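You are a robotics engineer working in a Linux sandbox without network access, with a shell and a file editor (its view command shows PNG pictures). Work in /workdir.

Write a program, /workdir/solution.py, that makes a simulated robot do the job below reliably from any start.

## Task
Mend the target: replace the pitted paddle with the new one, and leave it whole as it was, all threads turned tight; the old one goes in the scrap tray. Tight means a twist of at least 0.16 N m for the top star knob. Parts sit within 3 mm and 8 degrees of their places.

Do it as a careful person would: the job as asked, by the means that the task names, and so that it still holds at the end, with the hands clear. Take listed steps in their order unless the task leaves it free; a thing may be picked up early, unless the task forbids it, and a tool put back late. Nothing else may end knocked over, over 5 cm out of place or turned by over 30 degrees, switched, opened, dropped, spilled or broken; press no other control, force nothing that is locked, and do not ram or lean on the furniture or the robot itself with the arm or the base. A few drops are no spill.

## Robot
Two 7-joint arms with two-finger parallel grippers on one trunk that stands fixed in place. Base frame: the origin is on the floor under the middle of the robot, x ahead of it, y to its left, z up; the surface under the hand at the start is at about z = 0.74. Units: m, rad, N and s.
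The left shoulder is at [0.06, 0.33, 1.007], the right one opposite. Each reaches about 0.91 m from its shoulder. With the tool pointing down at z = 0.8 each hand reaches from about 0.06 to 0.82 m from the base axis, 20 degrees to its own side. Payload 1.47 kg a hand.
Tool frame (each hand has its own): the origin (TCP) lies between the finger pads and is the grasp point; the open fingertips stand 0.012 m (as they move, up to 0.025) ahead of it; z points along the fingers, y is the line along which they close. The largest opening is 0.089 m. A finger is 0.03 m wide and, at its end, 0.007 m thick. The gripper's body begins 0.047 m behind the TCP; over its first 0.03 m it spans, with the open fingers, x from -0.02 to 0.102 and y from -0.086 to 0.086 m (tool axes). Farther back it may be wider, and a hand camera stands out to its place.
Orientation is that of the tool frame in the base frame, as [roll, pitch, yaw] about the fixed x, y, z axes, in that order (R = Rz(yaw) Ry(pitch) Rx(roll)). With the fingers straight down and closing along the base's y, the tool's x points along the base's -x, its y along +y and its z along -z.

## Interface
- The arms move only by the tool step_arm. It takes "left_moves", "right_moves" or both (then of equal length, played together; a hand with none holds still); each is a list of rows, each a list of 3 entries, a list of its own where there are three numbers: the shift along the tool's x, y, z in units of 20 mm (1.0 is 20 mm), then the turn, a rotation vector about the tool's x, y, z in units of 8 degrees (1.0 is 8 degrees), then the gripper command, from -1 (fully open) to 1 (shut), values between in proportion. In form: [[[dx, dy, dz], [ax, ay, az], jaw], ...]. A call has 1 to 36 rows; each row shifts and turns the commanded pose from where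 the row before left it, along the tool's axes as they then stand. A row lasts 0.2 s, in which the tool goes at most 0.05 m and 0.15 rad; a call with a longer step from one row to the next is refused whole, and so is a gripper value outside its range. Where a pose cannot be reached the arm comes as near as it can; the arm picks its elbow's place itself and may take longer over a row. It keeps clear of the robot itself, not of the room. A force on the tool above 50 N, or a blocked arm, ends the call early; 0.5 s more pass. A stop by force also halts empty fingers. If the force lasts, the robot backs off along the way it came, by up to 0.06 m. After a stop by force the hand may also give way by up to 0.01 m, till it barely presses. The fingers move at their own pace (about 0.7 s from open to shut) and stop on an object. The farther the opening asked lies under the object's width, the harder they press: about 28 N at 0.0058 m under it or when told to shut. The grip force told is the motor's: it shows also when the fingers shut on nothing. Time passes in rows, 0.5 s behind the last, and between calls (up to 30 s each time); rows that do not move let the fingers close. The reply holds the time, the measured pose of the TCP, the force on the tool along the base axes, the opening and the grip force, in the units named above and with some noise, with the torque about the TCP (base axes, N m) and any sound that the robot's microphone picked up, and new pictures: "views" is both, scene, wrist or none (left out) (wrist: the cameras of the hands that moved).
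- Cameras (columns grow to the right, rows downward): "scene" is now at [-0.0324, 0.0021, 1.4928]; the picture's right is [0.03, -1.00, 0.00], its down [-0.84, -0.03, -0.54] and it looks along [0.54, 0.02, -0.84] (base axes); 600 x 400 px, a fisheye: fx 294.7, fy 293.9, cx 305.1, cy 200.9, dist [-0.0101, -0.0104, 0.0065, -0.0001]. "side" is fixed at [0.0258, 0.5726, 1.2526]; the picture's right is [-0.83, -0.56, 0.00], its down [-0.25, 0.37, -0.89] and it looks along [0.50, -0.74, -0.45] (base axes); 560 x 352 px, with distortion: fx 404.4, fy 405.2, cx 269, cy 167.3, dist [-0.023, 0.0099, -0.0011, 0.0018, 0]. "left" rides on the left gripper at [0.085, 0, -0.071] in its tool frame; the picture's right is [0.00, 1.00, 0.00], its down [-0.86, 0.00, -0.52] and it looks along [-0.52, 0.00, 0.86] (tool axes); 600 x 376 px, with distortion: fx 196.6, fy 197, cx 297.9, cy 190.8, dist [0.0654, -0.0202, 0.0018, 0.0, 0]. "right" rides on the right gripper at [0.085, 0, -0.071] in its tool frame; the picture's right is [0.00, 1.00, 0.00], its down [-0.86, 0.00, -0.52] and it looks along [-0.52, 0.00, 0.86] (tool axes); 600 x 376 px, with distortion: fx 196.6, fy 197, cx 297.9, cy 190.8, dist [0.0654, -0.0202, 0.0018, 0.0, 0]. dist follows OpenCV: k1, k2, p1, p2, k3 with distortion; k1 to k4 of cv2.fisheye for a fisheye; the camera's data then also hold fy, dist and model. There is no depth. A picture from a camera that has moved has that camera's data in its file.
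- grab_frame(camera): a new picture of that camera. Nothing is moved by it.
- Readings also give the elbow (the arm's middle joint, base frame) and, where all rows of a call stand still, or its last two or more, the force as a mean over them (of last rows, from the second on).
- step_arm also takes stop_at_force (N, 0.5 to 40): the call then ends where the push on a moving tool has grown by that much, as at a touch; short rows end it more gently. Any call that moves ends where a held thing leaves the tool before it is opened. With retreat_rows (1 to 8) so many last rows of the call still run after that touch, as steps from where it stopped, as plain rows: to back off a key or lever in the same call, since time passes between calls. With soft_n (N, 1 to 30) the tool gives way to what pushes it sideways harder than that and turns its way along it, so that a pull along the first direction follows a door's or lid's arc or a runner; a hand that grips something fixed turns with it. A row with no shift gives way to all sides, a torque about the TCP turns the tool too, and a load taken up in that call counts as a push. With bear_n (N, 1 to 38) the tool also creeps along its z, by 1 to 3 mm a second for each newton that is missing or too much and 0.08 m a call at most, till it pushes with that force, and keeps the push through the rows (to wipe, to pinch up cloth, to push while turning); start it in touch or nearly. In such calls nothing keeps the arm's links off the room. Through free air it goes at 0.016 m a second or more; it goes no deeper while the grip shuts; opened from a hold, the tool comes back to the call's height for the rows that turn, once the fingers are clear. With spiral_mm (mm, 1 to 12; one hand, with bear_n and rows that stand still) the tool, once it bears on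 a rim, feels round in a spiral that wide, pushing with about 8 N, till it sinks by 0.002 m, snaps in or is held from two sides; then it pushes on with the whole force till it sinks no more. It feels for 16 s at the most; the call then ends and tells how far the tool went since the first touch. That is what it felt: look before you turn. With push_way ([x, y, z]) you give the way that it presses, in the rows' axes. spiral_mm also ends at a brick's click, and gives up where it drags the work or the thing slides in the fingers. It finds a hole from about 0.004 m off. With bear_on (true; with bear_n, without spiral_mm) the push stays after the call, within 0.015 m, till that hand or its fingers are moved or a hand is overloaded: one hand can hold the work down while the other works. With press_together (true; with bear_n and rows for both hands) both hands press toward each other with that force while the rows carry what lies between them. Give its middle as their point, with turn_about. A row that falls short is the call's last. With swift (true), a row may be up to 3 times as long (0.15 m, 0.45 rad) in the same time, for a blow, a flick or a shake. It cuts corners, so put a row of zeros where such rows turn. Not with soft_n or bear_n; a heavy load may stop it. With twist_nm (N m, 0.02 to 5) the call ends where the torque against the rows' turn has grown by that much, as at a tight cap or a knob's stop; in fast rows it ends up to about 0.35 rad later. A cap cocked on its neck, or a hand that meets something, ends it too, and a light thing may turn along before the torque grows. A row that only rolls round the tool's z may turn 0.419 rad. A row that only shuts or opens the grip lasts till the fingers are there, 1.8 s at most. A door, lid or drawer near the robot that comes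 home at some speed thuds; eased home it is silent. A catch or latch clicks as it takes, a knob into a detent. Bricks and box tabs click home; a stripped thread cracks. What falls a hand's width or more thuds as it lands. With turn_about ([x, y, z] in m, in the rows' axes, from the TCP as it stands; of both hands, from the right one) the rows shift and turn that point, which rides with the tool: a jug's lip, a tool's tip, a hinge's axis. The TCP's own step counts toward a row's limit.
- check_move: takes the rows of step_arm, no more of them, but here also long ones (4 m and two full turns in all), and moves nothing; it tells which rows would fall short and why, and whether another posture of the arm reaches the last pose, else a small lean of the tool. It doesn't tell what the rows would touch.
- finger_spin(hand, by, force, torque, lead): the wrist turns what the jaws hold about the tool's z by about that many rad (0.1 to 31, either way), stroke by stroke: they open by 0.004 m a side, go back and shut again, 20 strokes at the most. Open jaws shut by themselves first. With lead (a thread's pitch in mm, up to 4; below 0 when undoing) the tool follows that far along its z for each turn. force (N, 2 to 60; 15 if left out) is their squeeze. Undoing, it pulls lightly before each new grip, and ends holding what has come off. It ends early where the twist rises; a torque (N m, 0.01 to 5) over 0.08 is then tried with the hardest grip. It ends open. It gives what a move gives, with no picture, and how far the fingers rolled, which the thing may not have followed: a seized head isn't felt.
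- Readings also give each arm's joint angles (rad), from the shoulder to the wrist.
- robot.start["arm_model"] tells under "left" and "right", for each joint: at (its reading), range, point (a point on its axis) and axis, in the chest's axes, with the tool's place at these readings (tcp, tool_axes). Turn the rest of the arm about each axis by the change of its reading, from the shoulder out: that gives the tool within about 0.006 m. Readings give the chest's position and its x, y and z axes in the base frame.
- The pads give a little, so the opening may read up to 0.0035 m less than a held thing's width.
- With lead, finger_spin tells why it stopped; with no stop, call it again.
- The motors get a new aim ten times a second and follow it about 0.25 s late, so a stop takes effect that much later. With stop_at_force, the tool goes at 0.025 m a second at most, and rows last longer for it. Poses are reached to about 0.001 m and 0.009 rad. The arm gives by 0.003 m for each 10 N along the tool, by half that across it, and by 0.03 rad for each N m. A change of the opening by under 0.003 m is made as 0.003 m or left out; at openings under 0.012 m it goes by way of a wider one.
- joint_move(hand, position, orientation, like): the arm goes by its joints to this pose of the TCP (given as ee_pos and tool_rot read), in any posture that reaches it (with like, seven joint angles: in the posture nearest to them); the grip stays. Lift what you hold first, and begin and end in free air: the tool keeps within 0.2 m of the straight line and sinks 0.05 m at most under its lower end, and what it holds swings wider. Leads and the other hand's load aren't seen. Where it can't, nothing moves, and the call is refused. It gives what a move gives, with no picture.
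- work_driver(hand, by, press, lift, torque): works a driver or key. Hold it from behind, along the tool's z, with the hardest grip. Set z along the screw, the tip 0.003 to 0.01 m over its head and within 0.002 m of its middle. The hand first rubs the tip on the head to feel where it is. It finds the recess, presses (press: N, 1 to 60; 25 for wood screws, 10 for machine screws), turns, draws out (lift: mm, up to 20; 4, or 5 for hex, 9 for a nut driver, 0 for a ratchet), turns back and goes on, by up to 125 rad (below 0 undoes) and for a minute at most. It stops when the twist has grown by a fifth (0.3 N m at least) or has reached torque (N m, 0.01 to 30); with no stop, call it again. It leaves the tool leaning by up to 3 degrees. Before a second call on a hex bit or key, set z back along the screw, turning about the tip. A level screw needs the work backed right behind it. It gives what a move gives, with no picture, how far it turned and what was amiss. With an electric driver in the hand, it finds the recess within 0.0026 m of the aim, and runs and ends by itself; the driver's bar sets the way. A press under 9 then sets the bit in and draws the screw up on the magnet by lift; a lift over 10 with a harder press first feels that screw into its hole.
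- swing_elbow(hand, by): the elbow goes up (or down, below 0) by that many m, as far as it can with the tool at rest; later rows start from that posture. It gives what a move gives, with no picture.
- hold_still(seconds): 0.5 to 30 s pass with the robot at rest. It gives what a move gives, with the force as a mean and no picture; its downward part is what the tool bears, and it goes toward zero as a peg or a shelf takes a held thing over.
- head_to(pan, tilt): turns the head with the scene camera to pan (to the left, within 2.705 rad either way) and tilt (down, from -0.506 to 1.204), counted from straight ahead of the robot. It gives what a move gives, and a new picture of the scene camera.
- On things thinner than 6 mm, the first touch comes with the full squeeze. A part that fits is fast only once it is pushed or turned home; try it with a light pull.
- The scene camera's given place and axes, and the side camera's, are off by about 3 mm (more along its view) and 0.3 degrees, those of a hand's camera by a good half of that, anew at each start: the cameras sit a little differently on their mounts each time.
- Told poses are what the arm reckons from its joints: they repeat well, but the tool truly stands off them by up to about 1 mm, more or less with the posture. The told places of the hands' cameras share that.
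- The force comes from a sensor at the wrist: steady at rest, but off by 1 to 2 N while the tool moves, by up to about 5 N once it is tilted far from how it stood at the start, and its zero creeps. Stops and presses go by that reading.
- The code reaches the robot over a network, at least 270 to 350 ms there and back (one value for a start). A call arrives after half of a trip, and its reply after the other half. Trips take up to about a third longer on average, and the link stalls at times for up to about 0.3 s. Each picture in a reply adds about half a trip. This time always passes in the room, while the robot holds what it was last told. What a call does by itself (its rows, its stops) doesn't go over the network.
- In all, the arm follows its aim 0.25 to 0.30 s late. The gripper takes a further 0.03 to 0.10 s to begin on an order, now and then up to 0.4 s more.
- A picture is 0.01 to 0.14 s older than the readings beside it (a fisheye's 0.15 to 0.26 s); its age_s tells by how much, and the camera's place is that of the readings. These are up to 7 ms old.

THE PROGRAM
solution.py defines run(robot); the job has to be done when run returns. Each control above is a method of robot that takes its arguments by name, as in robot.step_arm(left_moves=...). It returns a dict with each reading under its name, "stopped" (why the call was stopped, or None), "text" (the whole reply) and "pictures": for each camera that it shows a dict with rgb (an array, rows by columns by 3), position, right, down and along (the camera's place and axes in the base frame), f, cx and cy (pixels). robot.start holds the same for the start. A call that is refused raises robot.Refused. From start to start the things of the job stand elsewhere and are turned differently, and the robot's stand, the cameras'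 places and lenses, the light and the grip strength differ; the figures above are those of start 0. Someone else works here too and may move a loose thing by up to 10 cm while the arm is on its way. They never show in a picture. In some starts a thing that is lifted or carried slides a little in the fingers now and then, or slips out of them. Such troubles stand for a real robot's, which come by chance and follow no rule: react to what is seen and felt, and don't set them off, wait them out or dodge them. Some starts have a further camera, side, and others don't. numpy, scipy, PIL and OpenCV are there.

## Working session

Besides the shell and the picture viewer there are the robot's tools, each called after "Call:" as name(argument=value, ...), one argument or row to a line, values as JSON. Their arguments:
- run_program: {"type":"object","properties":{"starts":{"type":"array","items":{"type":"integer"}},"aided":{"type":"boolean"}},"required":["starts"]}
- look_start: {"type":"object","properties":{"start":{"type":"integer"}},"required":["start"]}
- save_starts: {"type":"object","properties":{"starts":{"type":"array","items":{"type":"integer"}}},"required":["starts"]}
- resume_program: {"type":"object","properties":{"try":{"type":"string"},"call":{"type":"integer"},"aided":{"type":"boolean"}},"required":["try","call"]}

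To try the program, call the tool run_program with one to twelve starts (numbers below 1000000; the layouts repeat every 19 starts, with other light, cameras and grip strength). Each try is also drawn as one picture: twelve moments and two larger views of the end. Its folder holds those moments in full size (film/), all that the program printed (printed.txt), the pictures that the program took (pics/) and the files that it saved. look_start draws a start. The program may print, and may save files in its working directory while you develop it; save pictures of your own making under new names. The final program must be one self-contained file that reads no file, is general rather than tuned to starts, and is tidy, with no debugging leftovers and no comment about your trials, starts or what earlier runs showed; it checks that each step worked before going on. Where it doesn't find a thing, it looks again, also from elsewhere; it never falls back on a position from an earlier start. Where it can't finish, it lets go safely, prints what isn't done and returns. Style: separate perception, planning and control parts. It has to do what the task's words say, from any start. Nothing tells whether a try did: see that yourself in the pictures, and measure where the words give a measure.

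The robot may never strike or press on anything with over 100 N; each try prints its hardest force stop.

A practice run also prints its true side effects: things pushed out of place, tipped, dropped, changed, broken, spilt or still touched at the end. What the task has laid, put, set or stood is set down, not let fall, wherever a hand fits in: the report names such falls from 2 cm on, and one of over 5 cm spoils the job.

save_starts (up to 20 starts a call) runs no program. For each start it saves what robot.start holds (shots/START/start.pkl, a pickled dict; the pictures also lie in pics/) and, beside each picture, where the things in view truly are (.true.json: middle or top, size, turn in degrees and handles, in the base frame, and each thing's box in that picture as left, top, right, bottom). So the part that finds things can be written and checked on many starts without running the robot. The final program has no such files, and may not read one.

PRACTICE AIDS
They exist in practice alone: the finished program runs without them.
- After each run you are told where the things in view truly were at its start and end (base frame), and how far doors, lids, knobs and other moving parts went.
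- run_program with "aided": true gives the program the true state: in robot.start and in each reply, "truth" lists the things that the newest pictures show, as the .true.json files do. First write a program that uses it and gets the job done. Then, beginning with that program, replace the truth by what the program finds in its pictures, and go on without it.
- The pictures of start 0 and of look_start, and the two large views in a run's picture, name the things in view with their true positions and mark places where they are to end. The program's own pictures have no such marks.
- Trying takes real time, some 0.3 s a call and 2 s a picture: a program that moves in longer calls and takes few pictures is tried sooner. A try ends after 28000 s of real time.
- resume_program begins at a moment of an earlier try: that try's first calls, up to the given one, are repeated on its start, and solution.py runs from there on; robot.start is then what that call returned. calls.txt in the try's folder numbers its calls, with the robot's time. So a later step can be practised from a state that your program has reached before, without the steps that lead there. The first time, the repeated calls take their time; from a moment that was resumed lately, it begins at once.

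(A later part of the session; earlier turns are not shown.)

View /workdir/pics/m.png

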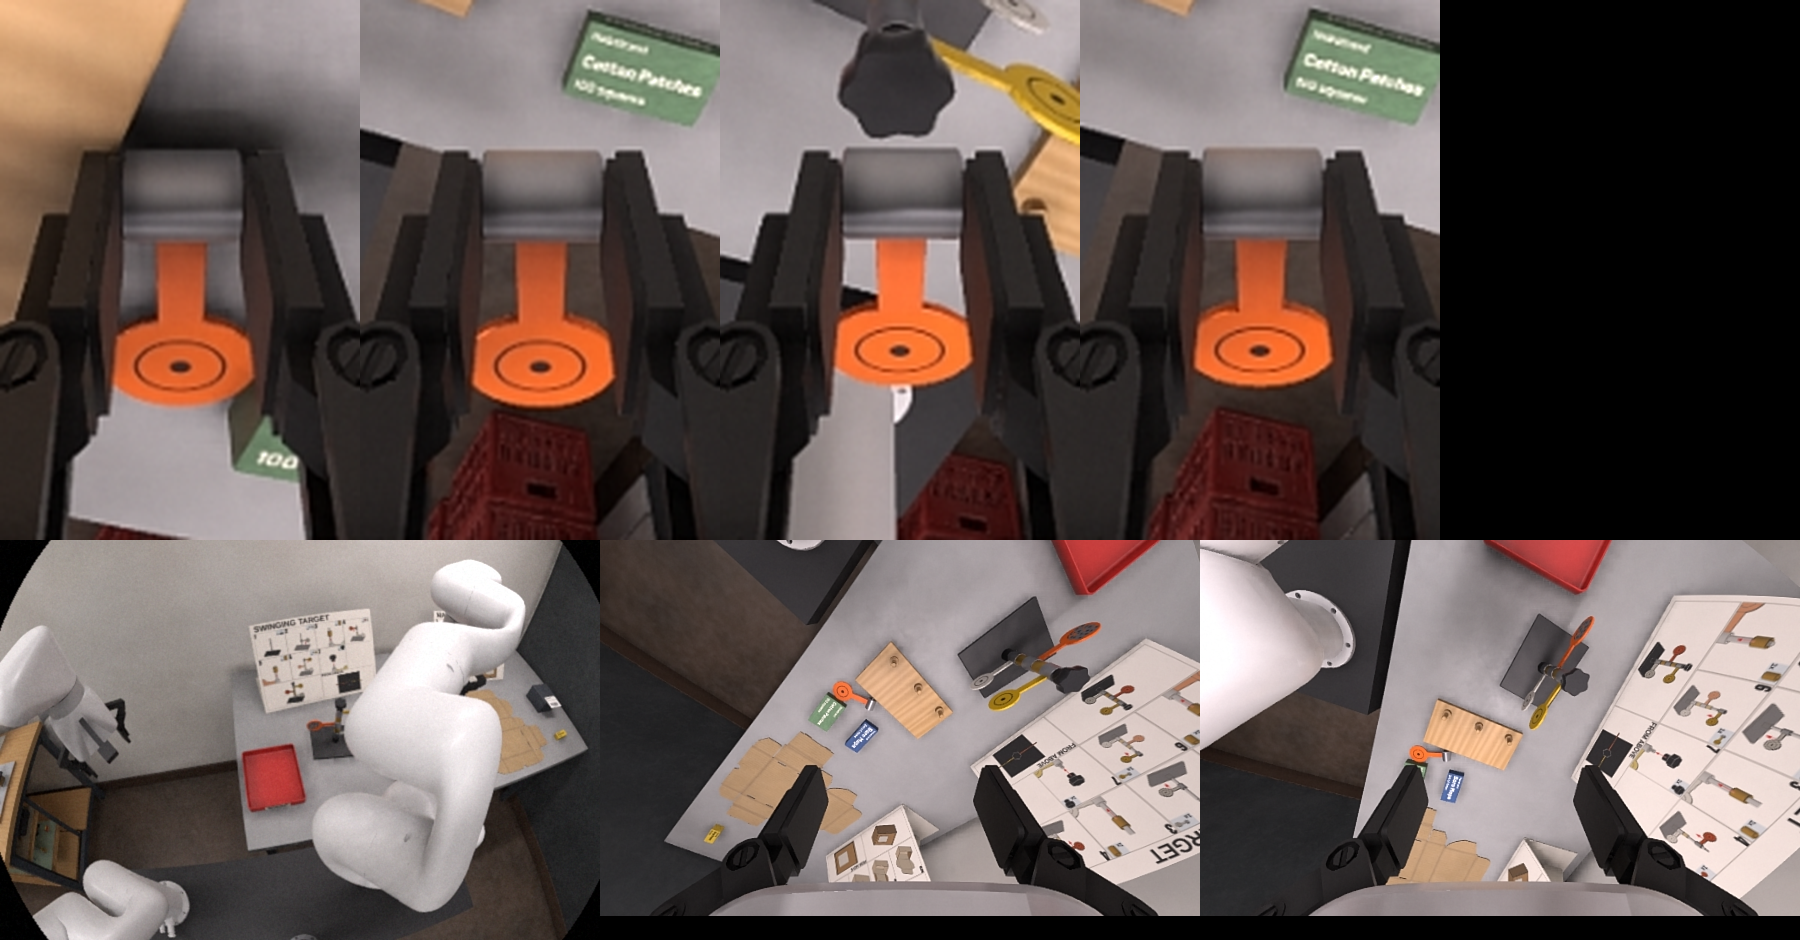

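```bash
mkdir -p /workdir/src && cd /workdir && cat > src/10_geometry.py <<'E'
import cv2
import numpy as np
from scipy import ndimage
from scipy.spatial.transform import Rotation

# ============================================================================
# Geometry: poses are 4 x 4 matrices, lengths are metres, angles are degrees
# ============================================================================

X, Y, Z = np.eye(3)


def shift(x=0.0, y=0.0, z=0.0):
    pose = np.eye(4)
    pose[:3, 3] = x, y, z
    return pose


def turn(axis, degrees=1.0):
    pose = np.eye(4)
    pose[:3, :3] = Rotation.from_rotvec(np.radians(degrees) * np.asarray(axis, float)).as_matrix()
    return pose


def twist(values):
    """A small motion, given as three shifts and a rotation vector."""
    return shift(*values[:3]) @ turn(values[3:])


def untwist(pose):
    return np.r_[pose[:3, 3], Rotation.from_matrix(pose[:3, :3]).as_rotvec(degrees=True)]


def inv(pose):
    return np.linalg.inv(pose)


def carry(pose, points):
    return np.asarray(points, float) @ pose[:3, :3].T + pose[:3, 3]


def unit(vectors):
    return vectors / np.maximum(np.linalg.norm(vectors, axis=-1, keepdims=True), 1e-12)


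def wrap(degrees):
    return (degrees + 180.0) % 360.0 - 180.0


def heading(pose):
    """The compass direction of a pose's x axis."""
    return np.degrees(np.arctan2(pose[1, 0], pose[0, 0]))


def tilt(pose):
    """The angle between a pose's z axis and the vertical."""
    return np.degrees(np.arccos(np.clip(pose[2, 2], -1.0, 1.0)))


def level(x, y, z, yaw=0.0):
    return shift(x, y, z) @ turn(Z, yaw)


def gap(a, b):
    """Distance and angle between two poses."""
    step = untwist(inv(a) @ b)
    return np.linalg.norm(step[:3]), np.linalg.norm(step[3:])


def blend(a, b, share):
    pose = a @ turn(untwist(inv(a) @ b)[3:], share)
    pose[:3, 3] = a[:3, 3] + share * (b[:3, 3] - a[:3, 3])
    return pose


class Prism:
    """A convex polygon drawn out along z, of one material (its tint)."""

    FACES = 34

    def __init__(self, polygon, low, high, tint, place=np.eye(4)):
        count = len(polygon)
        below = np.c_[polygon, np.full(count, low)]
        above = np.c_[polygon, np.full(count, high)]
        sides = unit(np.cross(np.roll(below, -1, 0) - below, Z))
        normals = np.vstack([sides, Z, -Z]) @ place[:3, :3].T
        below, above = carry(place, below), carry(place, above)
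        offsets = np.sum(normals * np.vstack([below, above[0], below[0]]), 1)
        spare = self.FACES - count - 2
        self.normals = np.vstack([normals, np.tile(normals[0], (spare, 1))])
        self.offsets = np.r_[offsets, np.full(spare, offsets[0])]
        side = np.arange(count)
        self.starts = np.vstack([above, below, below])
        self.ends = np.vstack([np.roll(above, -1, 0), np.roll(below, -1, 0), above])
        self.between = np.c_[np.tile(side, 3), np.r_[np.full(count, count), np.full(count, count + 1), np.roll(side, 1)]]
        self.corners = np.vstack([below, above])
        self.middle = self.corners.mean(0)
        self.tint = tint


def box(xs, ys, zs, tint, place=np.eye(4)):
    (x0, x1), (y0, y1) = sorted(xs), sorted(ys)
    return Prism(np.array([[x0, y0], [x1, y0], [x1, y1], [x0, y1]]), *zs, tint, place)


def cylinder(radius, low, high, tint, place=np.eye(4)):
    angles = np.linspace(0, 2 * np.pi, Prism.FACES - 2, endpoint=False)
    return Prism(1.003 * radius * np.c_[np.cos(angles), np.sin(angles)], low, high, tint, place)


class Shape:
    """A rigid thing made of prisms."""

    def __init__(self, prisms):
        self.prisms = prisms
        self.normals = np.array([p.normals for p in prisms])
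        self.offsets = np.array([p.offsets for p in prisms])
        self.corners = np.vstack([p.corners for p in prisms])
        self.tints = np.array([p.tint for p in prisms])

    def cast(self, eye, rays):
        """For each ray from the eye: how far it goes to the shape, and the tint that it meets."""
        slope = (rays @ self.normals.reshape(-1, 3).T).reshape(len(rays), *self.offsets.shape)
        slope[np.abs(slope) < 1e-9] = 1e-9
        reach = (self.offsets - self.normals @ eye) / slope
        enter = np.where(slope < 0, reach, -np.inf).max(2)
        leave = np.where(slope > 0, reach, np.inf).min(2)
        enter[(enter > leave) | (enter < 0)] = np.inf
        return enter.min(1), np.where(np.isfinite(enter.min(1)), self.tints[enter.argmin(1)], "")

    def distance(self, points):
        """How far points lie outside the shape, at the least."""
        return np.min([(points @ p.normals.T - p.offsets).max(1) for p in self.prisms], 0)

    def outline(self, eye, spacing):
        """Points on the outlines of the prisms as the eye sees them, with outward directions and tints."""
        points, outward, tints = [], [], []
        for prism in self.prisms:
            facing = (prism.normals @ eye > prism.offsets)[prism.between]
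            rim = facing[:, 0] != facing[:, 1]
            if not rim.any():
                continue
            start, run = prism.starts[rim], prism.ends[rim] - prism.starts[rim]
            sight = start + run / 2 - eye
            across = np.cross(run, unit(sight))
            length = np.linalg.norm(across, axis=1) / np.linalg.norm(sight, axis=1)
            total = np.cumsum(length)
            at = np.arange(spacing / 2, total[-1], spacing)
            edge = np.searchsorted(total, at)
            spots = start[edge] + run[edge] * (1 - (total[edge] - at) / length[edge])[:, None]
            across = unit(across[edge])
            points.append(spots)
            outward.append(across * np.sign(np.sum(across * (spots - prism.middle), 1))[:, None])
            tints += [prism.tint] * len(at)
        return np.vstack(points), np.vstack(outward), np.array(tints, dtype=self.tints.dtype)

E
cat > src/20_models.py <<'E'

# ============================================================================
# Models: the sizes of the things and of the hand
# ============================================================================

TABLE = 0.74

HUB_RADIUS, HUB_HALF, BORE_RADIUS = 0.010, 0.013, 0.005
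DISC_AT, DISC_RADIUS, PLATE_HALF, ARM_HALF = 0.068, 0.0225, 0.002, 0.006
SLEEVE_RADIUS, SLEEVE_HALF = 0.009, 0.011
KNOB_HALF, KNOB_RADIUS, BOSS_RADIUS, HEAD_FOOT = 0.014, 0.017, 0.009, 0.002
POST_RADIUS, POST_TOP = 0.004, 0.172
BASE_HALF, BASE_TOP, COLLAR_TOP = (0.075, 0.060), 0.008, 0.036
BLOCK_HALF, BLOCK_TOP, PEG_TOP = (0.055, 0.105), 0.014, 0.050
PEGS = [(-0.04, y) for y in (-0.075, 0.0, 0.075)]
TRAY_HALF, TRAY_RIM, TRAY_FLOOR = (0.080, 0.095), 0.030, 0.004
SKIN = 0.00005


def both(size):
    return -size, size


def paddle_shape(tint):
    """Origin in the hub's middle, x along the arm, z along the bore."""
    face = shift(DISC_AT) @ turn(X, 90)
    return Shape([
        cylinder(HUB_RADIUS, *both(HUB_HALF), "steel"),
        cylinder(BORE_RADIUS, *both(HUB_HALF + SKIN), "bore"),
        box((HUB_RADIUS - 0.001, DISC_AT - DISC_RADIUS + 0.002), both(PLATE_HALF), both(ARM_HALF), tint),
        cylinder(DISC_RADIUS, *both(PLATE_HALF), tint, face)])


def knob_shape():
    lobes = [cylinder(0.0045, HEAD_FOOT, KNOB_HALF, "black", turn(Z, 60 * i) @ shift(KNOB_RADIUS - 0.0045))
             for i in range(6)]
    return Shape([cylinder(BOSS_RADIUS, -KNOB_HALF, HEAD_FOOT, "black"),
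                  cylinder(0.0145, HEAD_FOOT, KNOB_HALF, "black")] + lobes)


ORANGE_PADDLE, YELLOW_PADDLE, WHITE_PADDLE = map(paddle_shape, ("orange", "yellow", "white"))
KNOB = knob_shape()
SLEEVE = Shape([cylinder(SLEEVE_RADIUS, *both(SLEEVE_HALF), "brass"),
                cylinder(BORE_RADIUS, *both(SLEEVE_HALF + SKIN), "bore")])
STAND = Shape([box(both(BASE_HALF[0]), both(BASE_HALF[1]), (0, BASE_TOP), "black"),
               cylinder(0.009, BASE_TOP, COLLAR_TOP, "black"),
               cylinder(POST_RADIUS, COLLAR_TOP, POST_TOP, "steel")])
BLOCK = Shape([box(both(BLOCK_HALF[0]), both(BLOCK_HALF[1]), (0, BLOCK_TOP), "wood")]
              + [cylinder(0.009, BLOCK_TOP, 0.026, "wood", shift(*at)) for at in PEGS]
              + [cylinder(0.004, 0.026, PEG_TOP, "wood", shift(*at)) for at in PEGS])
TRAY = Shape([box(both(TRAY_HALF[0]), both(TRAY_HALF[1]), (0, TRAY_RIM), "red")])

OPEN = 0.0888
LENS = np.array([0.085, 0.0, -0.071])


def tip_reach(width):
    """How far the fingertips stand ahead of the tool's origin at an opening."""
    return np.interp(width, [0.0, 0.018, 0.030, 0.045, 0.060, 0.075, OPEN],
                     [0.0247, 0.0253, 0.0249, 0.0235, 0.0210, 0.0172, 0.0124])


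def fingers_shape(width):
    tip, half = tip_reach(width), width / 2
    prisms = []
    for side in (-1, 1):
        prisms.append(box(both(0.015), (side * half, side * (half + 0.007)), (tip - 0.04, tip), "black"))
    return Shape(prisms)

E
cat > src/30_views.py <<'E'

# ============================================================================
# Perception: pictures, and shapes fitted to their edges
# ============================================================================

# For each tint, the mix of red, green and blue in which it stands out from what lies around it.
CONTRAST = {"orange": (1, -1, 0), "red": (1, -1, 0), "yellow": (0.3, 0.7, -1), "brass": (0.7, 0.3, -1),
            "wood": (1, 0, -1), "black": (-0.33, -0.34, -0.33), "bore": (-0.33, -0.34, -0.33),
            "steel": (0.33, 0.34, 0.33), "white": (0.33, 0.34, 0.33)}
EITHER_WAY = ("steel", "white")


class View:
    """One picture with its camera."""

    def __init__(self, picture, fix=np.eye(4), tool=None, width=None):
        self.rgb = np.asarray(picture["rgb"], np.float32)
        self.told = np.eye(4)
        axes = np.column_stack([picture[key] for key in ("right", "down", "along")])
        self.told[:3, :3] = Rotation.from_matrix(axes).as_matrix()
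        self.told[:3, 3] = picture["position"]
        self.pose = self.told @ fix
        self.focal = np.array([picture["f"], picture.get("fy", picture["f"])])
        self.centre = np.array([picture["cx"], picture["cy"]])
        self.dist = np.r_[np.asarray(picture.get("dist", []), float), np.zeros(5)]
        self.fisheye = picture.get("model") == "fisheye"
        self.tool, self.width = tool, width
        self.smooth = cv2.GaussianBlur(self.rgb, (0, 0), 0.6)

    @property
    def eye(self):
        return self.pose[:3, 3]

    def project(self, points, pose=None):
        """Pixels of points in the base frame; points that the camera cannot see land far outside."""
        local = carry(inv(self.pose if pose is None else pose), points)
        depth = np.maximum(local[..., 2], 1e-6)
        x, y = local[..., 0] / depth, local[..., 1] / depth
        r2, k = np.minimum(x * x + y * y, 1e4), self.dist
        if self.fisheye:
            r = np.sqrt(r2) + 1e-9
            a2 = np.arctan(r) ** 2
            scale = np.arctan(r) * (1 + a2 * (k[0] + a2 * (k[1] + a2 * (k[2] + a2 * k[3])))) / r
            u, v, seen = x * scale, y * scale, r < 2.2
        else:
            scale = 1 + r2 * (k[0] + r2 * (k[1] + r2 * k[4]))
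            u = x * scale + 2 * k[2] * x * y + k[3] * (r2 + 2 * x * x)
            v = y * scale + k[2] * (r2 + 2 * y * y) + 2 * k[3] * x * y
            seen = r2 < 3.0
        return np.where(seen[..., None], np.stack([u, v], -1) * self.focal + self.centre, -1000.0)

    def inside(self, pixels, margin=2):
        rows, columns = self.rgb.shape[:2]
        return np.all((pixels > margin) & (pixels < np.array([columns, rows]) - 1 - margin), -1)


def sample(image, pixels):
    """Bilinear samples of an image at an array of pixels."""
    flat = np.asarray(pixels, np.float32).reshape(-1, 2)
    count = len(flat)
    flat = np.vstack([flat, np.zeros((-count % 1024 or 1024, 2), np.float32)]).reshape(-1, 1024, 2)
    values = cv2.remap(image, flat, None, cv2.INTER_LINEAR)
    return values.reshape(-1, *image.shape[2:])[:count].reshape(*pixels.shape[:-1], *image.shape[2:])


def first_hit(bodies, eye, points):
    """Range and tint of what the eye meets first on its way to each point; bodies are (shape, pose)."""
    ranges, tints = np.full(len(points), np.inf), np.full(len(points), "", dtype="U8")
    for shape, pose in bodies:
        back = inv(pose)
        origin = carry(back, eye)
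        rays = unit(carry(back, points) - origin)
        middle = shape.corners.mean(0)
        near = np.linalg.norm(np.cross(rays, middle - origin), axis=1) < np.linalg.norm(shape.corners - middle, axis=1).max()
        if near.any():
            reach, tint = shape.cast(origin, rays[near])
            closer = reach < ranges[near]
            index = np.flatnonzero(near)[closer]
            ranges[index], tints[index] = reach[closer], tint[closer]
    return ranges, tints


class Edges:
    """The visible outline of one body in one view, and where the picture shows it."""

    def __init__(self, view, shape, pose, bodies, span, camera=None, tints=None):
        camera = view.pose if camera is None else camera
        eye, pixel = camera[:3, 3], 1.0 / view.focal[0]
        local, outward, tint = shape.outline(carry(inv(pose), eye), 2.0 * pixel)
        points, outward = carry(pose, local), outward @ pose[:3, :3].T
        distance = np.linalg.norm(points - eye, axis=1)
        step = outward * (distance * pixel)[:, None]
        keep = view.inside(view.project(points, camera), span + 2)
        if tints is not None:
            keep &= np.isin(tint, tints)
        local, tint, points, distance, step = (a[keep] for a in (local, tint, points, distance, step))
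        _, inner = first_hit(bodies, eye, points - 0.3 * step)
        behind, outer = first_hit(bodies, eye, points + 1.2 * step)
        front, _ = first_hit(bodies, eye, points)
        keep = (inner == tint) & (outer != tint) & (behind > distance - 0.004) & (front > distance - 0.004)
        self.local, self.tint = local[keep], tint[keep]
        points, step = points[keep], step[keep]
        pixels = view.project(points, camera)
        along = view.project(points + np.cross(step, unit(points - eye)), camera) - pixels
        self.normal = unit(along[:, ::-1] * (1, -1))
        self.normal *= np.sign(np.sum(self.normal * (view.project(points + step, camera) - pixels), 1))[:, None]
        self.offset, self.strength = self.search(view, pixels, span)
        self.found = pixels + self.offset[:, None] * self.normal

    def search(self, view, pixels, span):
        """The nearest clear edge along each normal, and how strong it is."""
        if not len(pixels):
            return np.zeros(0), np.zeros(0)
        at = np.arange(-np.ceil(span) - 1.0, np.ceil(span) + 1.01, 0.5)
        line = pixels[:, None] + at[:, None] * self.normal[:, None]
        side = (self.normal[:, ::-1] * (1, -1))[:, None]
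        colours = sum(sample(view.smooth, line + k * side) for k in (-0.8, 0.0, 0.8)) / 3
        profile = np.einsum("nkc,nc->nk", colours, np.array([CONTRAST[t] for t in self.tint]))
        slope, at = profile[:, :-2] - profile[:, 2:], at[1:-1]
        slope = np.where(np.isin(self.tint, EITHER_WAY)[:, None], np.abs(slope), slope)
        left, middle, right = slope[:, :-2], slope[:, 1:-1], slope[:, 2:]
        peaks = np.where((middle >= left) & (middle > right), middle, 0.0)
        best = np.argmax(peaks * np.exp(-0.5 * (at[1:-1] / (0.7 * span)) ** 2), 1)
        rows = np.arange(len(best))
        a, b, c = left[rows, best], middle[rows, best], right[rows, best]
        fine = np.clip(0.25 * (a - c) / np.minimum(a - 2 * b + c, -1e-6), -0.25, 0.25)
        return at[1:-1][best] + fine, np.maximum(peaks[rows, best], 0.0)

    def misfit(self, view, pose, camera):
        return np.sum((view.project(carry(pose, self.local), camera) - self.found) * self.normal, 1)

    def weight(self, span):
        trust = np.where(np.isin(self.tint, EITHER_WAY), 0.25, 1.0)
        clear = self.strength ** 2 / (self.strength ** 2 + 8.0 ** 2)
        return trust * clear / (1 + (self.offset / max(0.35 * span, 0.5)) ** 2)

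E
cat > dev/pv.py <<'E'
import pickle, glob, json, sys, os
from PIL import Image
ns = {}
for f in sorted(glob.glob('/workdir/src/*.py')):
    exec(compile(open(f).read(), f, 'exec'), globals())
np.set_printoptions(precision=3, suppress=True, linewidth=200)
def tool_of(st, h):
    T = np.eye(4); T[:3, :3] = Rotation.from_euler('xyz', st[h + '_tool_rot']).as_matrix(); T[:3, 3] = st[h + '_ee_pos']; return T
def old_log(d):
    out = []
    for e in pickle.load(open(d + '/log.pkl', 'rb')):
        c = e['cam']; st = e['state']
        v = View(e['pictures'][c], tool=tool_of(st, c), width=st[c + '_grip_width']) if c != 'scene' else View(e['pictures'][c])
        v.tag = e['tag']; v.cam = c; v.truth = {t['name']: t for t in e['truth'] if 'centre' in t}; out.append(v)
    return out
def file_view(p):
    d = json.load(open(p + '.json')); d['rgb'] = np.array(Image.open(p + '.png').convert('RGB')); return View(d)
def draw(view, bodies, crop=None, sc=4, found=False, pad=12):
    E = [Edges(view, s, p, bodies, 2) for s, p in bodies]
    px = np.vstack([view.project(carry(p, e.local)) for e, (s, p) in zip(E, bodies)])
    if crop is None:
        crop = np.r_[np.maximum(px.min(0) - pad, 0), px.max(0) + pad].astype(int)
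    x0, y0, x1, y1 = crop
    im = cv2.resize(view.rgb[y0:y1, x0:x1].astype(np.uint8), None, fx=sc, fy=sc, interpolation=cv2.INTER_CUBIC)
    for q in px:
        c = ((q - (x0, y0) + 0.5) * sc - 0.5)
        cv2.circle(im, (int(round(c[0])), int(round(c[1]))), 1, (0, 255, 0), -1)
    return im
def sheet(ims, cols, name='/workdir/pics/m.png'):
    w = max(i.shape[1] for i in ims); h = max(i.shape[0] for i in ims)
    W = np.zeros((h * ((len(ims) + cols - 1) // cols), w * min(cols, len(ims)), 3), np.uint8)
    for k, i in enumerate(ims): W[(k // cols) * h:(k // cols) * h + i.shape[0], (k % cols) * w:(k % cols) * w + i.shape[1]] = i
    Image.fromarray(W).save(name); print(W.shape)
def solve(views, scene, x0, sigma, spans, eps=None, verbose=False):
    """scene(x, view) -> (bodies, camera); generic fit, bodies flagged by third entry"""
    x = np.array(x0, float); sigma = np.array(sigma, float); x0 = x.copy()
    eps = np.minimum(sigma * 1e-2, 1e-2)
    for span in spans:
        H = np.diag(1 / sigma ** 2); g = (x - x0) / sigma ** 2; allE = []
        for v in views:
            bodies, cam = scene(x, v)
            moved = [scene(x + eps * e, v) for e in np.eye(len(x))]
            occ = [b[:2] for b in bodies]
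            for i, (s, p, use) in enumerate(bodies):
                if not use: continue
                E = Edges(v, s, p, occ, span, cam)
                if not len(E.local): continue
                r = E.misfit(v, p, cam); w = E.weight(span) / 1.0 ** 2
                J = np.array([(E.misfit(v, b[i][1], c) - r) for b, c in moved]).T / eps
                H += J.T @ (J * w[:, None]); g += J.T @ (r * w); allE.append((v, i, E))
        x = x - np.linalg.solve(H, g)
    return x, np.sqrt(np.diag(np.linalg.inv(H))), allE
E
cat > dev/t1.py <<'E'
exec(open('/workdir/dev/pv.py').read())
def stack(S, yw=0, py=0, yy=0, yp=3, pp=1):
    return [(STAND, S, 1), (WHITE_PADDLE, S @ shift(0,0,0.049) @ turn(Z, yw), 1), (SLEEVE, S @ shift(0,0,0.073), 1), (ORANGE_PADDLE, S @ shift(0,0,0.097) @ turn(Z, 180 + py) @ turn(Y, pp), 1),
            (SLEEVE, S @ shift(0,0,0.121), 1), (YELLOW_PADDLE, S @ shift(0,0,0.145) @ turn(Z, yy) @ turn(Y, yp), 1)]
views = [file_view('runs/004_start0/pics/%s_right' % n) for n in ('037', '052', '053', '054')] + [file_view('runs/002_start0/pics/%s_right' % n) for n in ('002', '006')]
def scene(x, v):
    return stack(level(x[0], x[1], TABLE, x[2]), 0, x[9], x[10], x[11], x[12]), v.told @ twist(x[3:9])
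x, sd, E = solve(views, scene, [0.546, -0.087, -110] + [0] * 6 + [0, 0, 3, 1], [0.01, 0.01, 5] + [0.002] * 3 + [0.3] * 3 + [2] * 4, [6, 5, 4, 3, 2, 2, 1.5, 1.5])
print(x * np.r_[1e3, 1e3, 1, 1e3, 1e3, 1e3, [1] * 7], '\n', sd * np.r_[1e3, 1e3, 1, 1e3, 1e3, 1e3, [1] * 7])
fix = twist(x[3:9]); pickle.dump(x, open('dev/x0.pkl', 'wb'))
for v in views: v.pose = v.told @ fix
B = [b[:2] for b in scene(x, views[0])[0]]
K = (KNOB, level(x[0], x[1], 0.914, x[2]))
sheet([draw(views[2], B, (175, 40, 405, 230), 4), draw(views[5], B + [K], (185, 35, 415, 290), 4)[-760:]], 2)
E
python3 dev/t1.py
```

```text
[ 545.739  -86.645 -110.332    1.121    1.193    2.346    0.092   -0.118    0.369    0.097    1.002    3.576    1.246] 
 [0.1   0.086 0.127 0.253 0.22  0.18  0.052 0.073 0.082 0.138 0.143 0.185 0.21 ]
(760, 1840, 3)
```

View /workdir/pics/m.png

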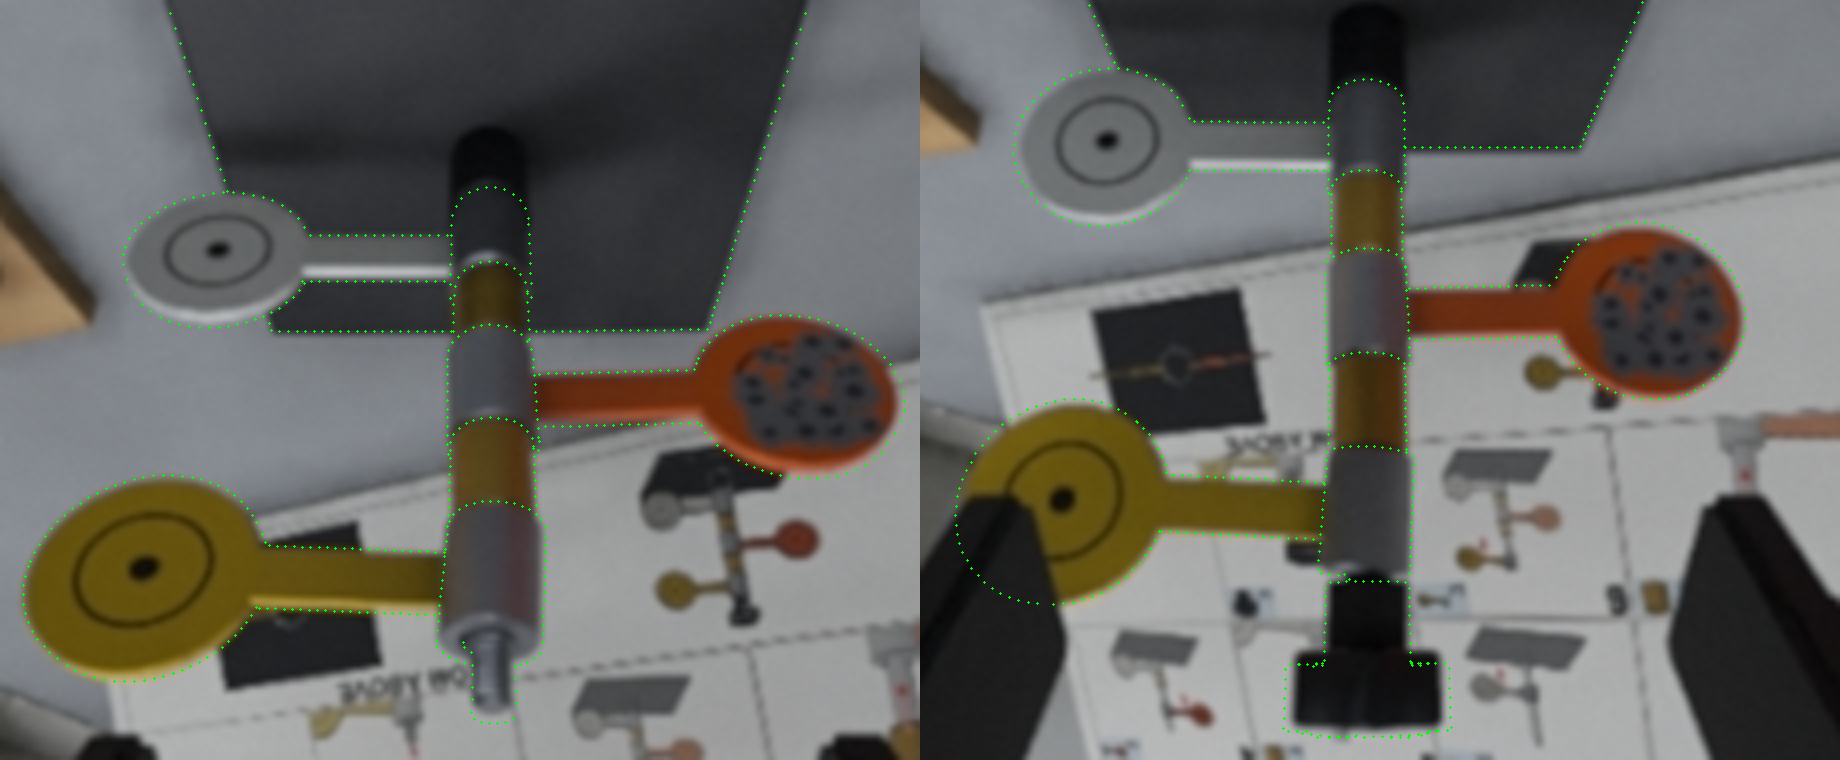

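```bash
cd /workdir; cat > dev/t2.py <<'E'
exec(open('/workdir/dev/pv.py').read())
def sc(x=1,y=1,z=1): return np.diag([x,y,z,1.])
def P(p): return Shape([p])
hub, bore, arm, disc = [ {t: P(paddle_shape(t).prisms[i]) for t in ('orange','yellow','white')} for i in range(4)]
base = P(STAND.prisms[0]); rest = Shape(STAND.prisms[1:])
names = 'x y yaw cx cy cz rx ry rz py yy yp pp baseT baseX baseY discAt discR discT armH knobR knobTop headFoot kyaw'.split()
def scene(x, v):
    S = level(x[0]/1e3, x[1]/1e3, TABLE, x[2]); B = [(base, S @ sc(x[14]/75, x[15]/60, x[13]/8), 1), (rest, S, 0)]
    for t, T in (('white', S @ shift(0,0,0.049)), ('orange', S @ shift(0,0,0.097) @ turn(Z, 180 + x[9]) @ turn(Y, x[12])), ('yellow', S @ shift(0,0,0.145) @ turn(Z, x[10]) @ turn(Y, x[11]))):
        B += [(hub[t], T, 1), (arm[t], T @ sc(1, x[18]/2, x[19]/6), 1), (disc[t], T @ shift(x[16]/1e3) @ sc(x[17]/22.5, x[18]/2, x[17]/22.5) @ shift(-DISC_AT), 1)]
    B += [(SLEEVE, S @ shift(0,0,0.073), 1), (SLEEVE, S @ shift(0,0,0.121), 1)]
    B += [(boss, S @ shift(0,0,0.174), 1), (head, S @ shift(0,0,x[22]/1e3) @ turn(Z, x[23]) @ sc(x[20]/17, x[20]/17, (x[21]-x[22])/12) @ shift(0,0,-HEAD_FOOT), 1)]
    return B, v.told @ twist(x[3:9] * np.r_[[1e-3]*3, [1]*3])
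boss = P(KNOB.prisms[0]); head = Shape(KNOB.prisms[1:])
res = {}
for d in sorted(glob.glob('runs/005_*')):
    V = [v for v in old_log(d) if v.cam == 'right' and v.tag in ('stand', 'survey2')]
    t = V[1].truth['target stand']
    x0 = [t['centre'][0]*1e3, t['centre'][1]*1e3, t['yaw']] + [0]*6 + [0, 0, 3, 1, 9, 75, 60, 68, 22.5, 2, 6, 16.3, 187, 175, 0]
    x, sd, E = solve(V, scene, x0, [5, 5, 3] + [2]*3 + [.3]*3 + [2]*4 + [2, .01, .01, 1, 1, 1, 1, 1, 2, 2, 5], [6, 4, 3, 2, 1.5, 1.5])
    res[d] = x; print(d[-7:], (x - np.r_[x0[:3], [0]*21]).round(1))
pickle.dump(res, open('dev/cal.pkl', 'wb'))
A = np.array(list(res.values()))
for n, m, s in list(zip(names, A.mean(0), A.std(0)))[3:]: print(n, round(m, 2), round(s, 2), end=' | ')
E
time python3 dev/t2.py
```

```text
_start1 [  0.5   0.8   0.1  -0.9   0.6   0.2  -0.1   0.3  -0.2  -0.2   0.1   2.5   0.7   9.4  75.   60.   67.8  22.1   1.5   5.8  15.9 190.1 175.    0.6]
start10 [ -1.2   1.1  -0.    2.1   1.6   0.   -0.1   0.   -0.1   0.1   0.    2.4   1.4   9.1  75.   60.   67.9  21.8   1.7   5.3  17.3 188.  176.2   7.3]
start11 [ -0.5   0.8   0.1   2.   -0.7  -0.3  -0.   -0.    0.1   0.3  -0.1   2.5   1.2   9.3  75.   60.   68.5  21.8   1.7   5.2  16.2 187.5 173.1  -1.3]
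start12 [  0.5  -0.7   0.5   0.5   0.8   2.3   0.1   0.2   0.   -0.1   0.2   2.7   1.2   9.8  75.   60.   67.9  22.    1.5   5.7  16.4 189.3 173.7  -0.8]
start13 [  0.7   0.7  -0.1  -0.3  -1.3  -0.6   0.1  -0.1   0.2   0.1  -0.2   2.2   0.7   8.4  75.   60.   67.8  21.7   1.7   5.4  16.8 187.7 172.5   2.1]
start14 [ -1.6   0.4  -0.4  -1.2  -0.2  -1.6   0.1   0.    0.2  -0.   -0.    2.4   1.3   9.5  75.   60.   68.1  22.    1.6   5.4  16.1 189.4 171.    0.1]
start16 [ -0.1  -0.7   0.2   1.3   1.    2.2   0.1  -0.1   0.    0.2   0.    2.2   1.6  10.   75.   60.   68.2  21.9   1.7   5.4  16.2 188.8 173.2  -1.6]
start18 [  2.   -0.7   0.1  -0.6  -0.6  -1.5   0.2   0.2   0.1  -0.   -0.1   2.1   0.8   9.6  75.   60.   67.9  22.    1.6   5.5  16.  186.9 172.8   1. ]
_start3 [  0.3  -1.2  -0.3   0.2   0.9   2.2  -0.2   0.3   0.   -0.1   0.    2.9   1.1   9.4  75.   60.   67.9  21.9   1.6   5.7  15.5 189.4 174.4   0.8]
_start4 [  1.4   0.   -0.2   1.3   0.4  -1.2  -0.1  -0.   -0.1   0.2  -0.1   2.5   1.4   9.3  75.   60.   68.2  22.    1.6   5.5  16.1 189.7 172.9  -1. ]
_start6 [  0.4  -0.5  -0.3  -0.2  -0.9  -1.4  -0.1   0.1   0.2  -0.2   0.2   2.4   1.    9.9  75.   60.   68.6  21.7   1.8   4.9  16.3 185.5 171.9   0.8]
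_start9 [ -1.2   0.6   0.7   0.3   0.    1.3  -0.1   0.   -0.1   0.    0.1   2.5   0.9   9.1  75.   60.   68.4  21.8   1.7   5.6  16.6 188.6 173.8   0.7]
cx 0.38 1.03 | cy 0.14 0.87 | cz 0.14 1.45 | rx -0.01 0.11 | ry 0.08 0.14 | rz 0.03 0.14 | py 0.03 0.16 | yy 0.01 0.12 | yp 2.44 0.2 | pp 1.11 0.27 | baseT 9.4 0.42 | baseX 75.0 0.0 | baseY 60.0 0.0 | discAt 68.11 0.27 | discR 21.88 0.14 | discT 1.64 0.09 | armH 5.45 0.23 | knobR 16.28 0.43 | knobTop 188.41 1.28 | headFoot 173.36 1.33 | kyaw 0.71 2.25 | 
real	0m18.479s
user	0m18.462s
sys	0m0.188s
```

```bash
cd /workdir; sed -e 's|^    t = V\[1\].truth|    for v in V: v.smooth = cv2.GaussianBlur((255 * (v.rgb / 255) ** 2.2 * 1.3).astype(np.float32), (0, 0), 0.6)\n    t = V[1].truth|' -e 's/; print(d\[-7:\].*//' -e "s/cal.pkl/cal2.pkl/" dev/t2.py > dev/t2b.py; python3 dev/t2b.py; echo; cat > dev/t3.py <<'E'
exec(open('/workdir/dev/pv.py').read())
def sc(x=1,y=1,z=1): return np.diag([x,y,z,1.])
def P(p): return Shape([p])
hub, bore, arm, disc = [P(ORANGE_PADDLE.prisms[i]) for i in range(4)]
cal = pickle.load(open('dev/cal.pkl','rb'))
for gam in (1, 2.2):
  out = []
  for d in sorted(glob.glob('runs/005_*')):
    V = [v for v in old_log(d) if v.cam == 'right' and v.tag in ('new_near', 'new_far')]
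    for v in V:
        v.pose = v.told @ twist(cal[d][3:9] * np.r_[[1e-3]*3, [1]*3])
        if gam != 1: v.smooth = cv2.GaussianBlur((255 * (v.rgb / 255) ** 2.2 * 1.3).astype(np.float32), (0, 0), 0.6)
    t = V[1].truth['new paddle']; flat = t['tilt'] > 45
    pitch = (-7 if t['tilt'] > 5.5 else 4) if not flat else (5.7 if t['centre'][2] < 0.75 else -7)
    T0 = level(*t['centre'], t['yaw']) @ turn(Y, pitch) @ shift(-0.0405) @ turn(X, 90 if flat else 0)
    def scene(x, v):
        T = T0 @ twist(x[:6] * np.r_[[1e-3]*3, [1]*3])
        return [(hub, T @ sc(x[10]/10, x[10]/10, 1), 1), (bore, T @ sc(x[11]/5, x[11]/5, 1), 1), (arm, T @ sc(1, x[8]/2, x[9]/6), 1), (disc, T @ shift(x[6]/1e3) @ sc(x[7]/22.5, x[8]/2, x[7]/22.5) @ shift(-DISC_AT), 1)], v.pose
    x, sd, E = solve(V, scene, [0]*6 + [68, 22.5, 2, 6, 10, 5], [3]*3 + [4]*3 + [1]*6, [6, 4, 3, 2, 1.5, 1.5])
    T = T0 @ twist(x[:6] * np.r_[[1e-3]*3, [1]*3])
    if gam == 1: print(d[-7:], flat, x.round(1), 'hubz %.1f pitch %.1f' % (T[2,3]*1e3, np.degrees(np.arcsin(T[2,0]))))
    out.append(x)
  print(gam, np.mean(out, 0)[6:], np.std(out, 0)[6:])
E
python3 dev/t3.py
```

```text
cx 0.18 0.79 | cy 0.36 0.88 | cz 0.29 1.55 | rx 0.01 0.11 | ry 0.12 0.13 | rz 0.04 0.13 | py 0.01 0.16 | yy -0.0 0.14 | yp 2.82 0.26 | pp 1.34 0.29 | baseT 9.97 0.32 | baseX 75.0 0.0 | baseY 60.0 0.0 | discAt 68.05 0.17 | discR 22.7 0.2 | discT 1.48 0.09 | armH 5.99 0.31 | knobR 16.69 0.52 | knobTop 187.79 1.46 | headFoot 174.04 1.15 | kyaw 0.35 1.73 | 
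_start1 True [ 0.3 -1.  -0.1  3.6  0.1  1.6 67.7 22.1  1.3  6.   8.6  5.9] hubz 750.1 pitch 8.6
start10 False [ 1.5 -0.7 -0.2  0.4 -0.6  0.3 67.3 22.2  1.6  6.   9.4  5.4] hubz 767.5 pitch -3.4
start11 False [ 0.3 -0.2 -2.2  0.2  2.6  0.1 68.3 22.6  1.8  5.7  9.5  5.1] hubz 765.6 pitch -6.6
start12 False [ 0.8  0.2  0.1 -0.1 -0.6  0.6 67.6 22.1  1.5  5.8  9.7  5. ] hubz 768.3 pitch 7.6
start13 False [ 1.2  0.9 -0.  -0.4 -1.4  0.2 67.2 22.   1.6  5.9  9.6  4.9] hubz 754.2 pitch 8.4
start14 True [ 1.3 -1.7  0.6 -0.3  0.2  1.  68.4 22.1  1.   6.   9.3  5.3] hubz 748.2 pitch -4.7
start16 True [ 0.3 -0.7  0.6  0.4  0.2 -1.8 67.7 22.3  1.7  6.1  9.   5. ] hubz 749.4 pitch 5.2
start18 False [ 1.9  1.   0.2 -0.4 -1.5  0.1 67.5 22.2  1.5  6.   9.4  5.2] hubz 768.5 pitch 8.5
_start3 False [ 0.2 -0.1 -1.4  0.   0.7  0.3 68.  22.2  1.7  5.6  9.7  4.9] hubz 766.7 pitch 6.3
_start4 False [ 1.6  1.2 -1.   0.1  0.3 -0.2 67.8 22.1  1.6  5.9  9.5  5.1] hubz 753.3 pitch 6.7
_start6 True [ 1.  -1.2  1.   1.5 -0.2 -0.  67.9 22.5  1.5  6.1  9.1  5.9] hubz 748.8 pitch -5.7
_start9 False [ 0.6  0.2  0.1  1.  -0.9  0.2 67.7 22.1  1.8  5.9  9.5  5.1] hubz 768.2 pitch 7.9
1 [67.783 22.198  1.549  5.928  9.358  5.216] [0.338 0.159 0.218 0.15  0.311 0.337]
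2.2 [67.734 22.195  1.325  5.846  9.276  5.403] [0.442 0.381 0.218 0.23  0.275 0.303]
```

```bash
cd /workdir; python3 - <<'E'
import re
s=open('src/30_views.py').read()
s=s.replace('''# For each tint, the mix of red, green and blue in which it stands out from what lies around it.
CONTRAST = {"orange": (1, -1, 0), "red": (1, -1, 0), "yellow": (0.3, 0.7, -1), "brass": (0.7, 0.3, -1),
            "wood": (1, 0, -1), "black": (-0.33, -0.34, -0.33), "bore": (-0.33, -0.34, -0.33),
            "steel": (0.33, 0.34, 0.33), "white": (0.33, 0.34, 0.33)}''','''# For each tint, the mix of red, green, blue and linear brightness in which it stands out from what is around it.
CONTRAST = {"orange": (1, -1, 0, 0), "red": (1, -1, 0, 0), "yellow": (0.3, 0.7, -1, 0), "brass": (0.7, 0.3, -1, 0),
            "wood": (1, 0, -1, 0), "black": (0, 0, 0, -1), "bore": (0, 0, 0, -1),
            "steel": (0.33, 0.34, 0.33, 0), "white": (0.33, 0.34, 0.33, 0)}''')
s=s.replace('''        self.smooth = cv2.GaussianBlur(self.rgb, (0, 0), 0.6)''','''        self.smooth = cv2.GaussianBlur(np.dstack([self.rgb, 400 * (self.rgb.mean(2) / 255) ** 2]), (0, 0), 0.6)''')
open('src/30_views.py','w').write(s)
s=open('src/20_models.py').read()
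s=s.replace('0.068, 0.0225, 0.002, 0.006','0.068, 0.0222, 0.0015, 0.006').replace('0.014, 0.017, 0.009, 0.002','0.014, 0.017, 0.009, 0.0').replace('0.008, 0.036','0.010, 0.036')
open('src/20_models.py','w').write(s)
E
cat > dev/t4.py <<'E'
exec(open('/workdir/dev/pv.py').read())
def sc(x=1,y=1,z=1): return np.diag([x,y,z,1.])
def P(p): return Shape([p])
cal = pickle.load(open('dev/cal.pkl','rb'))
board = P(BLOCK.prisms[0]); col = P(cylinder(0.009, 0, 1e-3, 'white')); peg = P(cylinder(0.004, 0, 1e-3, 'white'))
ims = []
d = 'runs/002_start0/pics/'
x0 = pickle.load(open('dev/x0.pkl','rb'))
V = [file_view(d + n + '_right') for n in ('009', '010', '012', '015', '006', '002')]
for v in V: v.pose = v.told @ twist(x0[3:9])
def scene(x, v):
    T = level(x[0]/1e3, x[1]/1e3, TABLE, x[2]); B = [(board, T @ sc(x[3]/55, x[4]/105, x[5]/14), 1)]
    for k in (-1, 0, 1):
        A = T @ shift(x[6]/1e3, k * x[7]/1e3)
        B += [(col, A @ shift(0,0,0.014) @ sc(x[8]/9, x[8]/9, x[9]-14), 1), (peg, A @ shift(0,0,x[9]/1e3) @ sc(x[10]/4, x[10]/4, x[11]-x[9]), 1)]
    return B, v.pose
import types
def fh(bodies, eye, points):
    ranges, tints = np.full(len(points), np.inf), np.full(len(points), "", dtype="U8")
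    for shape, pose in bodies:
        back = inv(pose); o = carry(back, eye); rays = unit(points - eye) @ back[:3,:3].T
        reach, tint = shape.cast(o, rays); c = reach < ranges; ranges[c] = reach[c]; tints[c] = tint[c]
    return ranges, tints
first_hit = fh
def build(x):
    T = level(x[0]/1e3, x[1]/1e3, TABLE, x[2]); pr = [box(both(x[3]/1e3), both(x[4]/1e3), (0, x[5]/1e3), 'wood')]
    for k in (-1,0,1):
        A = shift(x[6]/1e3, k*x[7]/1e3); pr += [cylinder(x[8]/1e3, 0.014, x[9]/1e3, 'white', A), cylinder(x[10]/1e3, x[9]/1e3, x[11]/1e3, 'steel', A)]
    return Shape(pr), T
x = np.array([442, -272, -97, 55, 105, 14, -35, 70, 9, 25, 4, 50.])
col = P(cylinder(0.009, 0, 1e-2, 'white')); peg = P(cylinder(0.004, 0, 2e-2, 'steel'))
def scene(x, v):
    T = level(x[0]/1e3, x[1]/1e3, TABLE, x[2]); B = [(board, T @ sc(x[3]/55, x[4]/105, x[5]/14), 1)]
    for k in (-1, 0, 1):
        A = T @ shift(x[6]/1e3, k * x[7]/1e3)
        B += [(col, A @ shift(0,0,0.014) @ sc(x[8]/9, x[8]/9, (x[9]-14)/10), 1), (peg, A @ shift(0,0,x[9]/1e3) @ sc(x[10]/4, x[10]/4, (x[11]-x[9])/20), 1)]
    return B, v.pose
x, sd, E = solve(V, scene, x, [3,3,3,2,2,2,8,8,2,4,1,2], [8,8,6,6,4,4,3,2,2,1.5]); print(x, sd)
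ims = [draw(V[1], [build(x)], (420, 60, 570, 270), 4), draw(V[0], [build(x)], (215, 45, 385, 275), 4)[:840]]
L = old_log('runs/005_start13'); v = [v for v in L if v.tag == 'new_near'][0]; v.pose = v.told @ twist(cal['runs/005_start13'][3:9] * np.r_[[1e-3]*3, [1]*3])
ims.append(draw(v, [(fingers_shape(v.width), v.tool)], (230, 195, 290, 279), 10))
sheet(ims, 3)
E
python3 dev/t4.py
```

```text
[ 441.8   -271.761  -97.26    54.122  103.95    11.897  -34.237   74.329    9.087   24.356    4.235   47.198] [0.113 0.07  0.059 0.092 0.123 0.156 0.231 0.219 0.209 0.523 0.18  1.273]
(840, 2040, 3)
```

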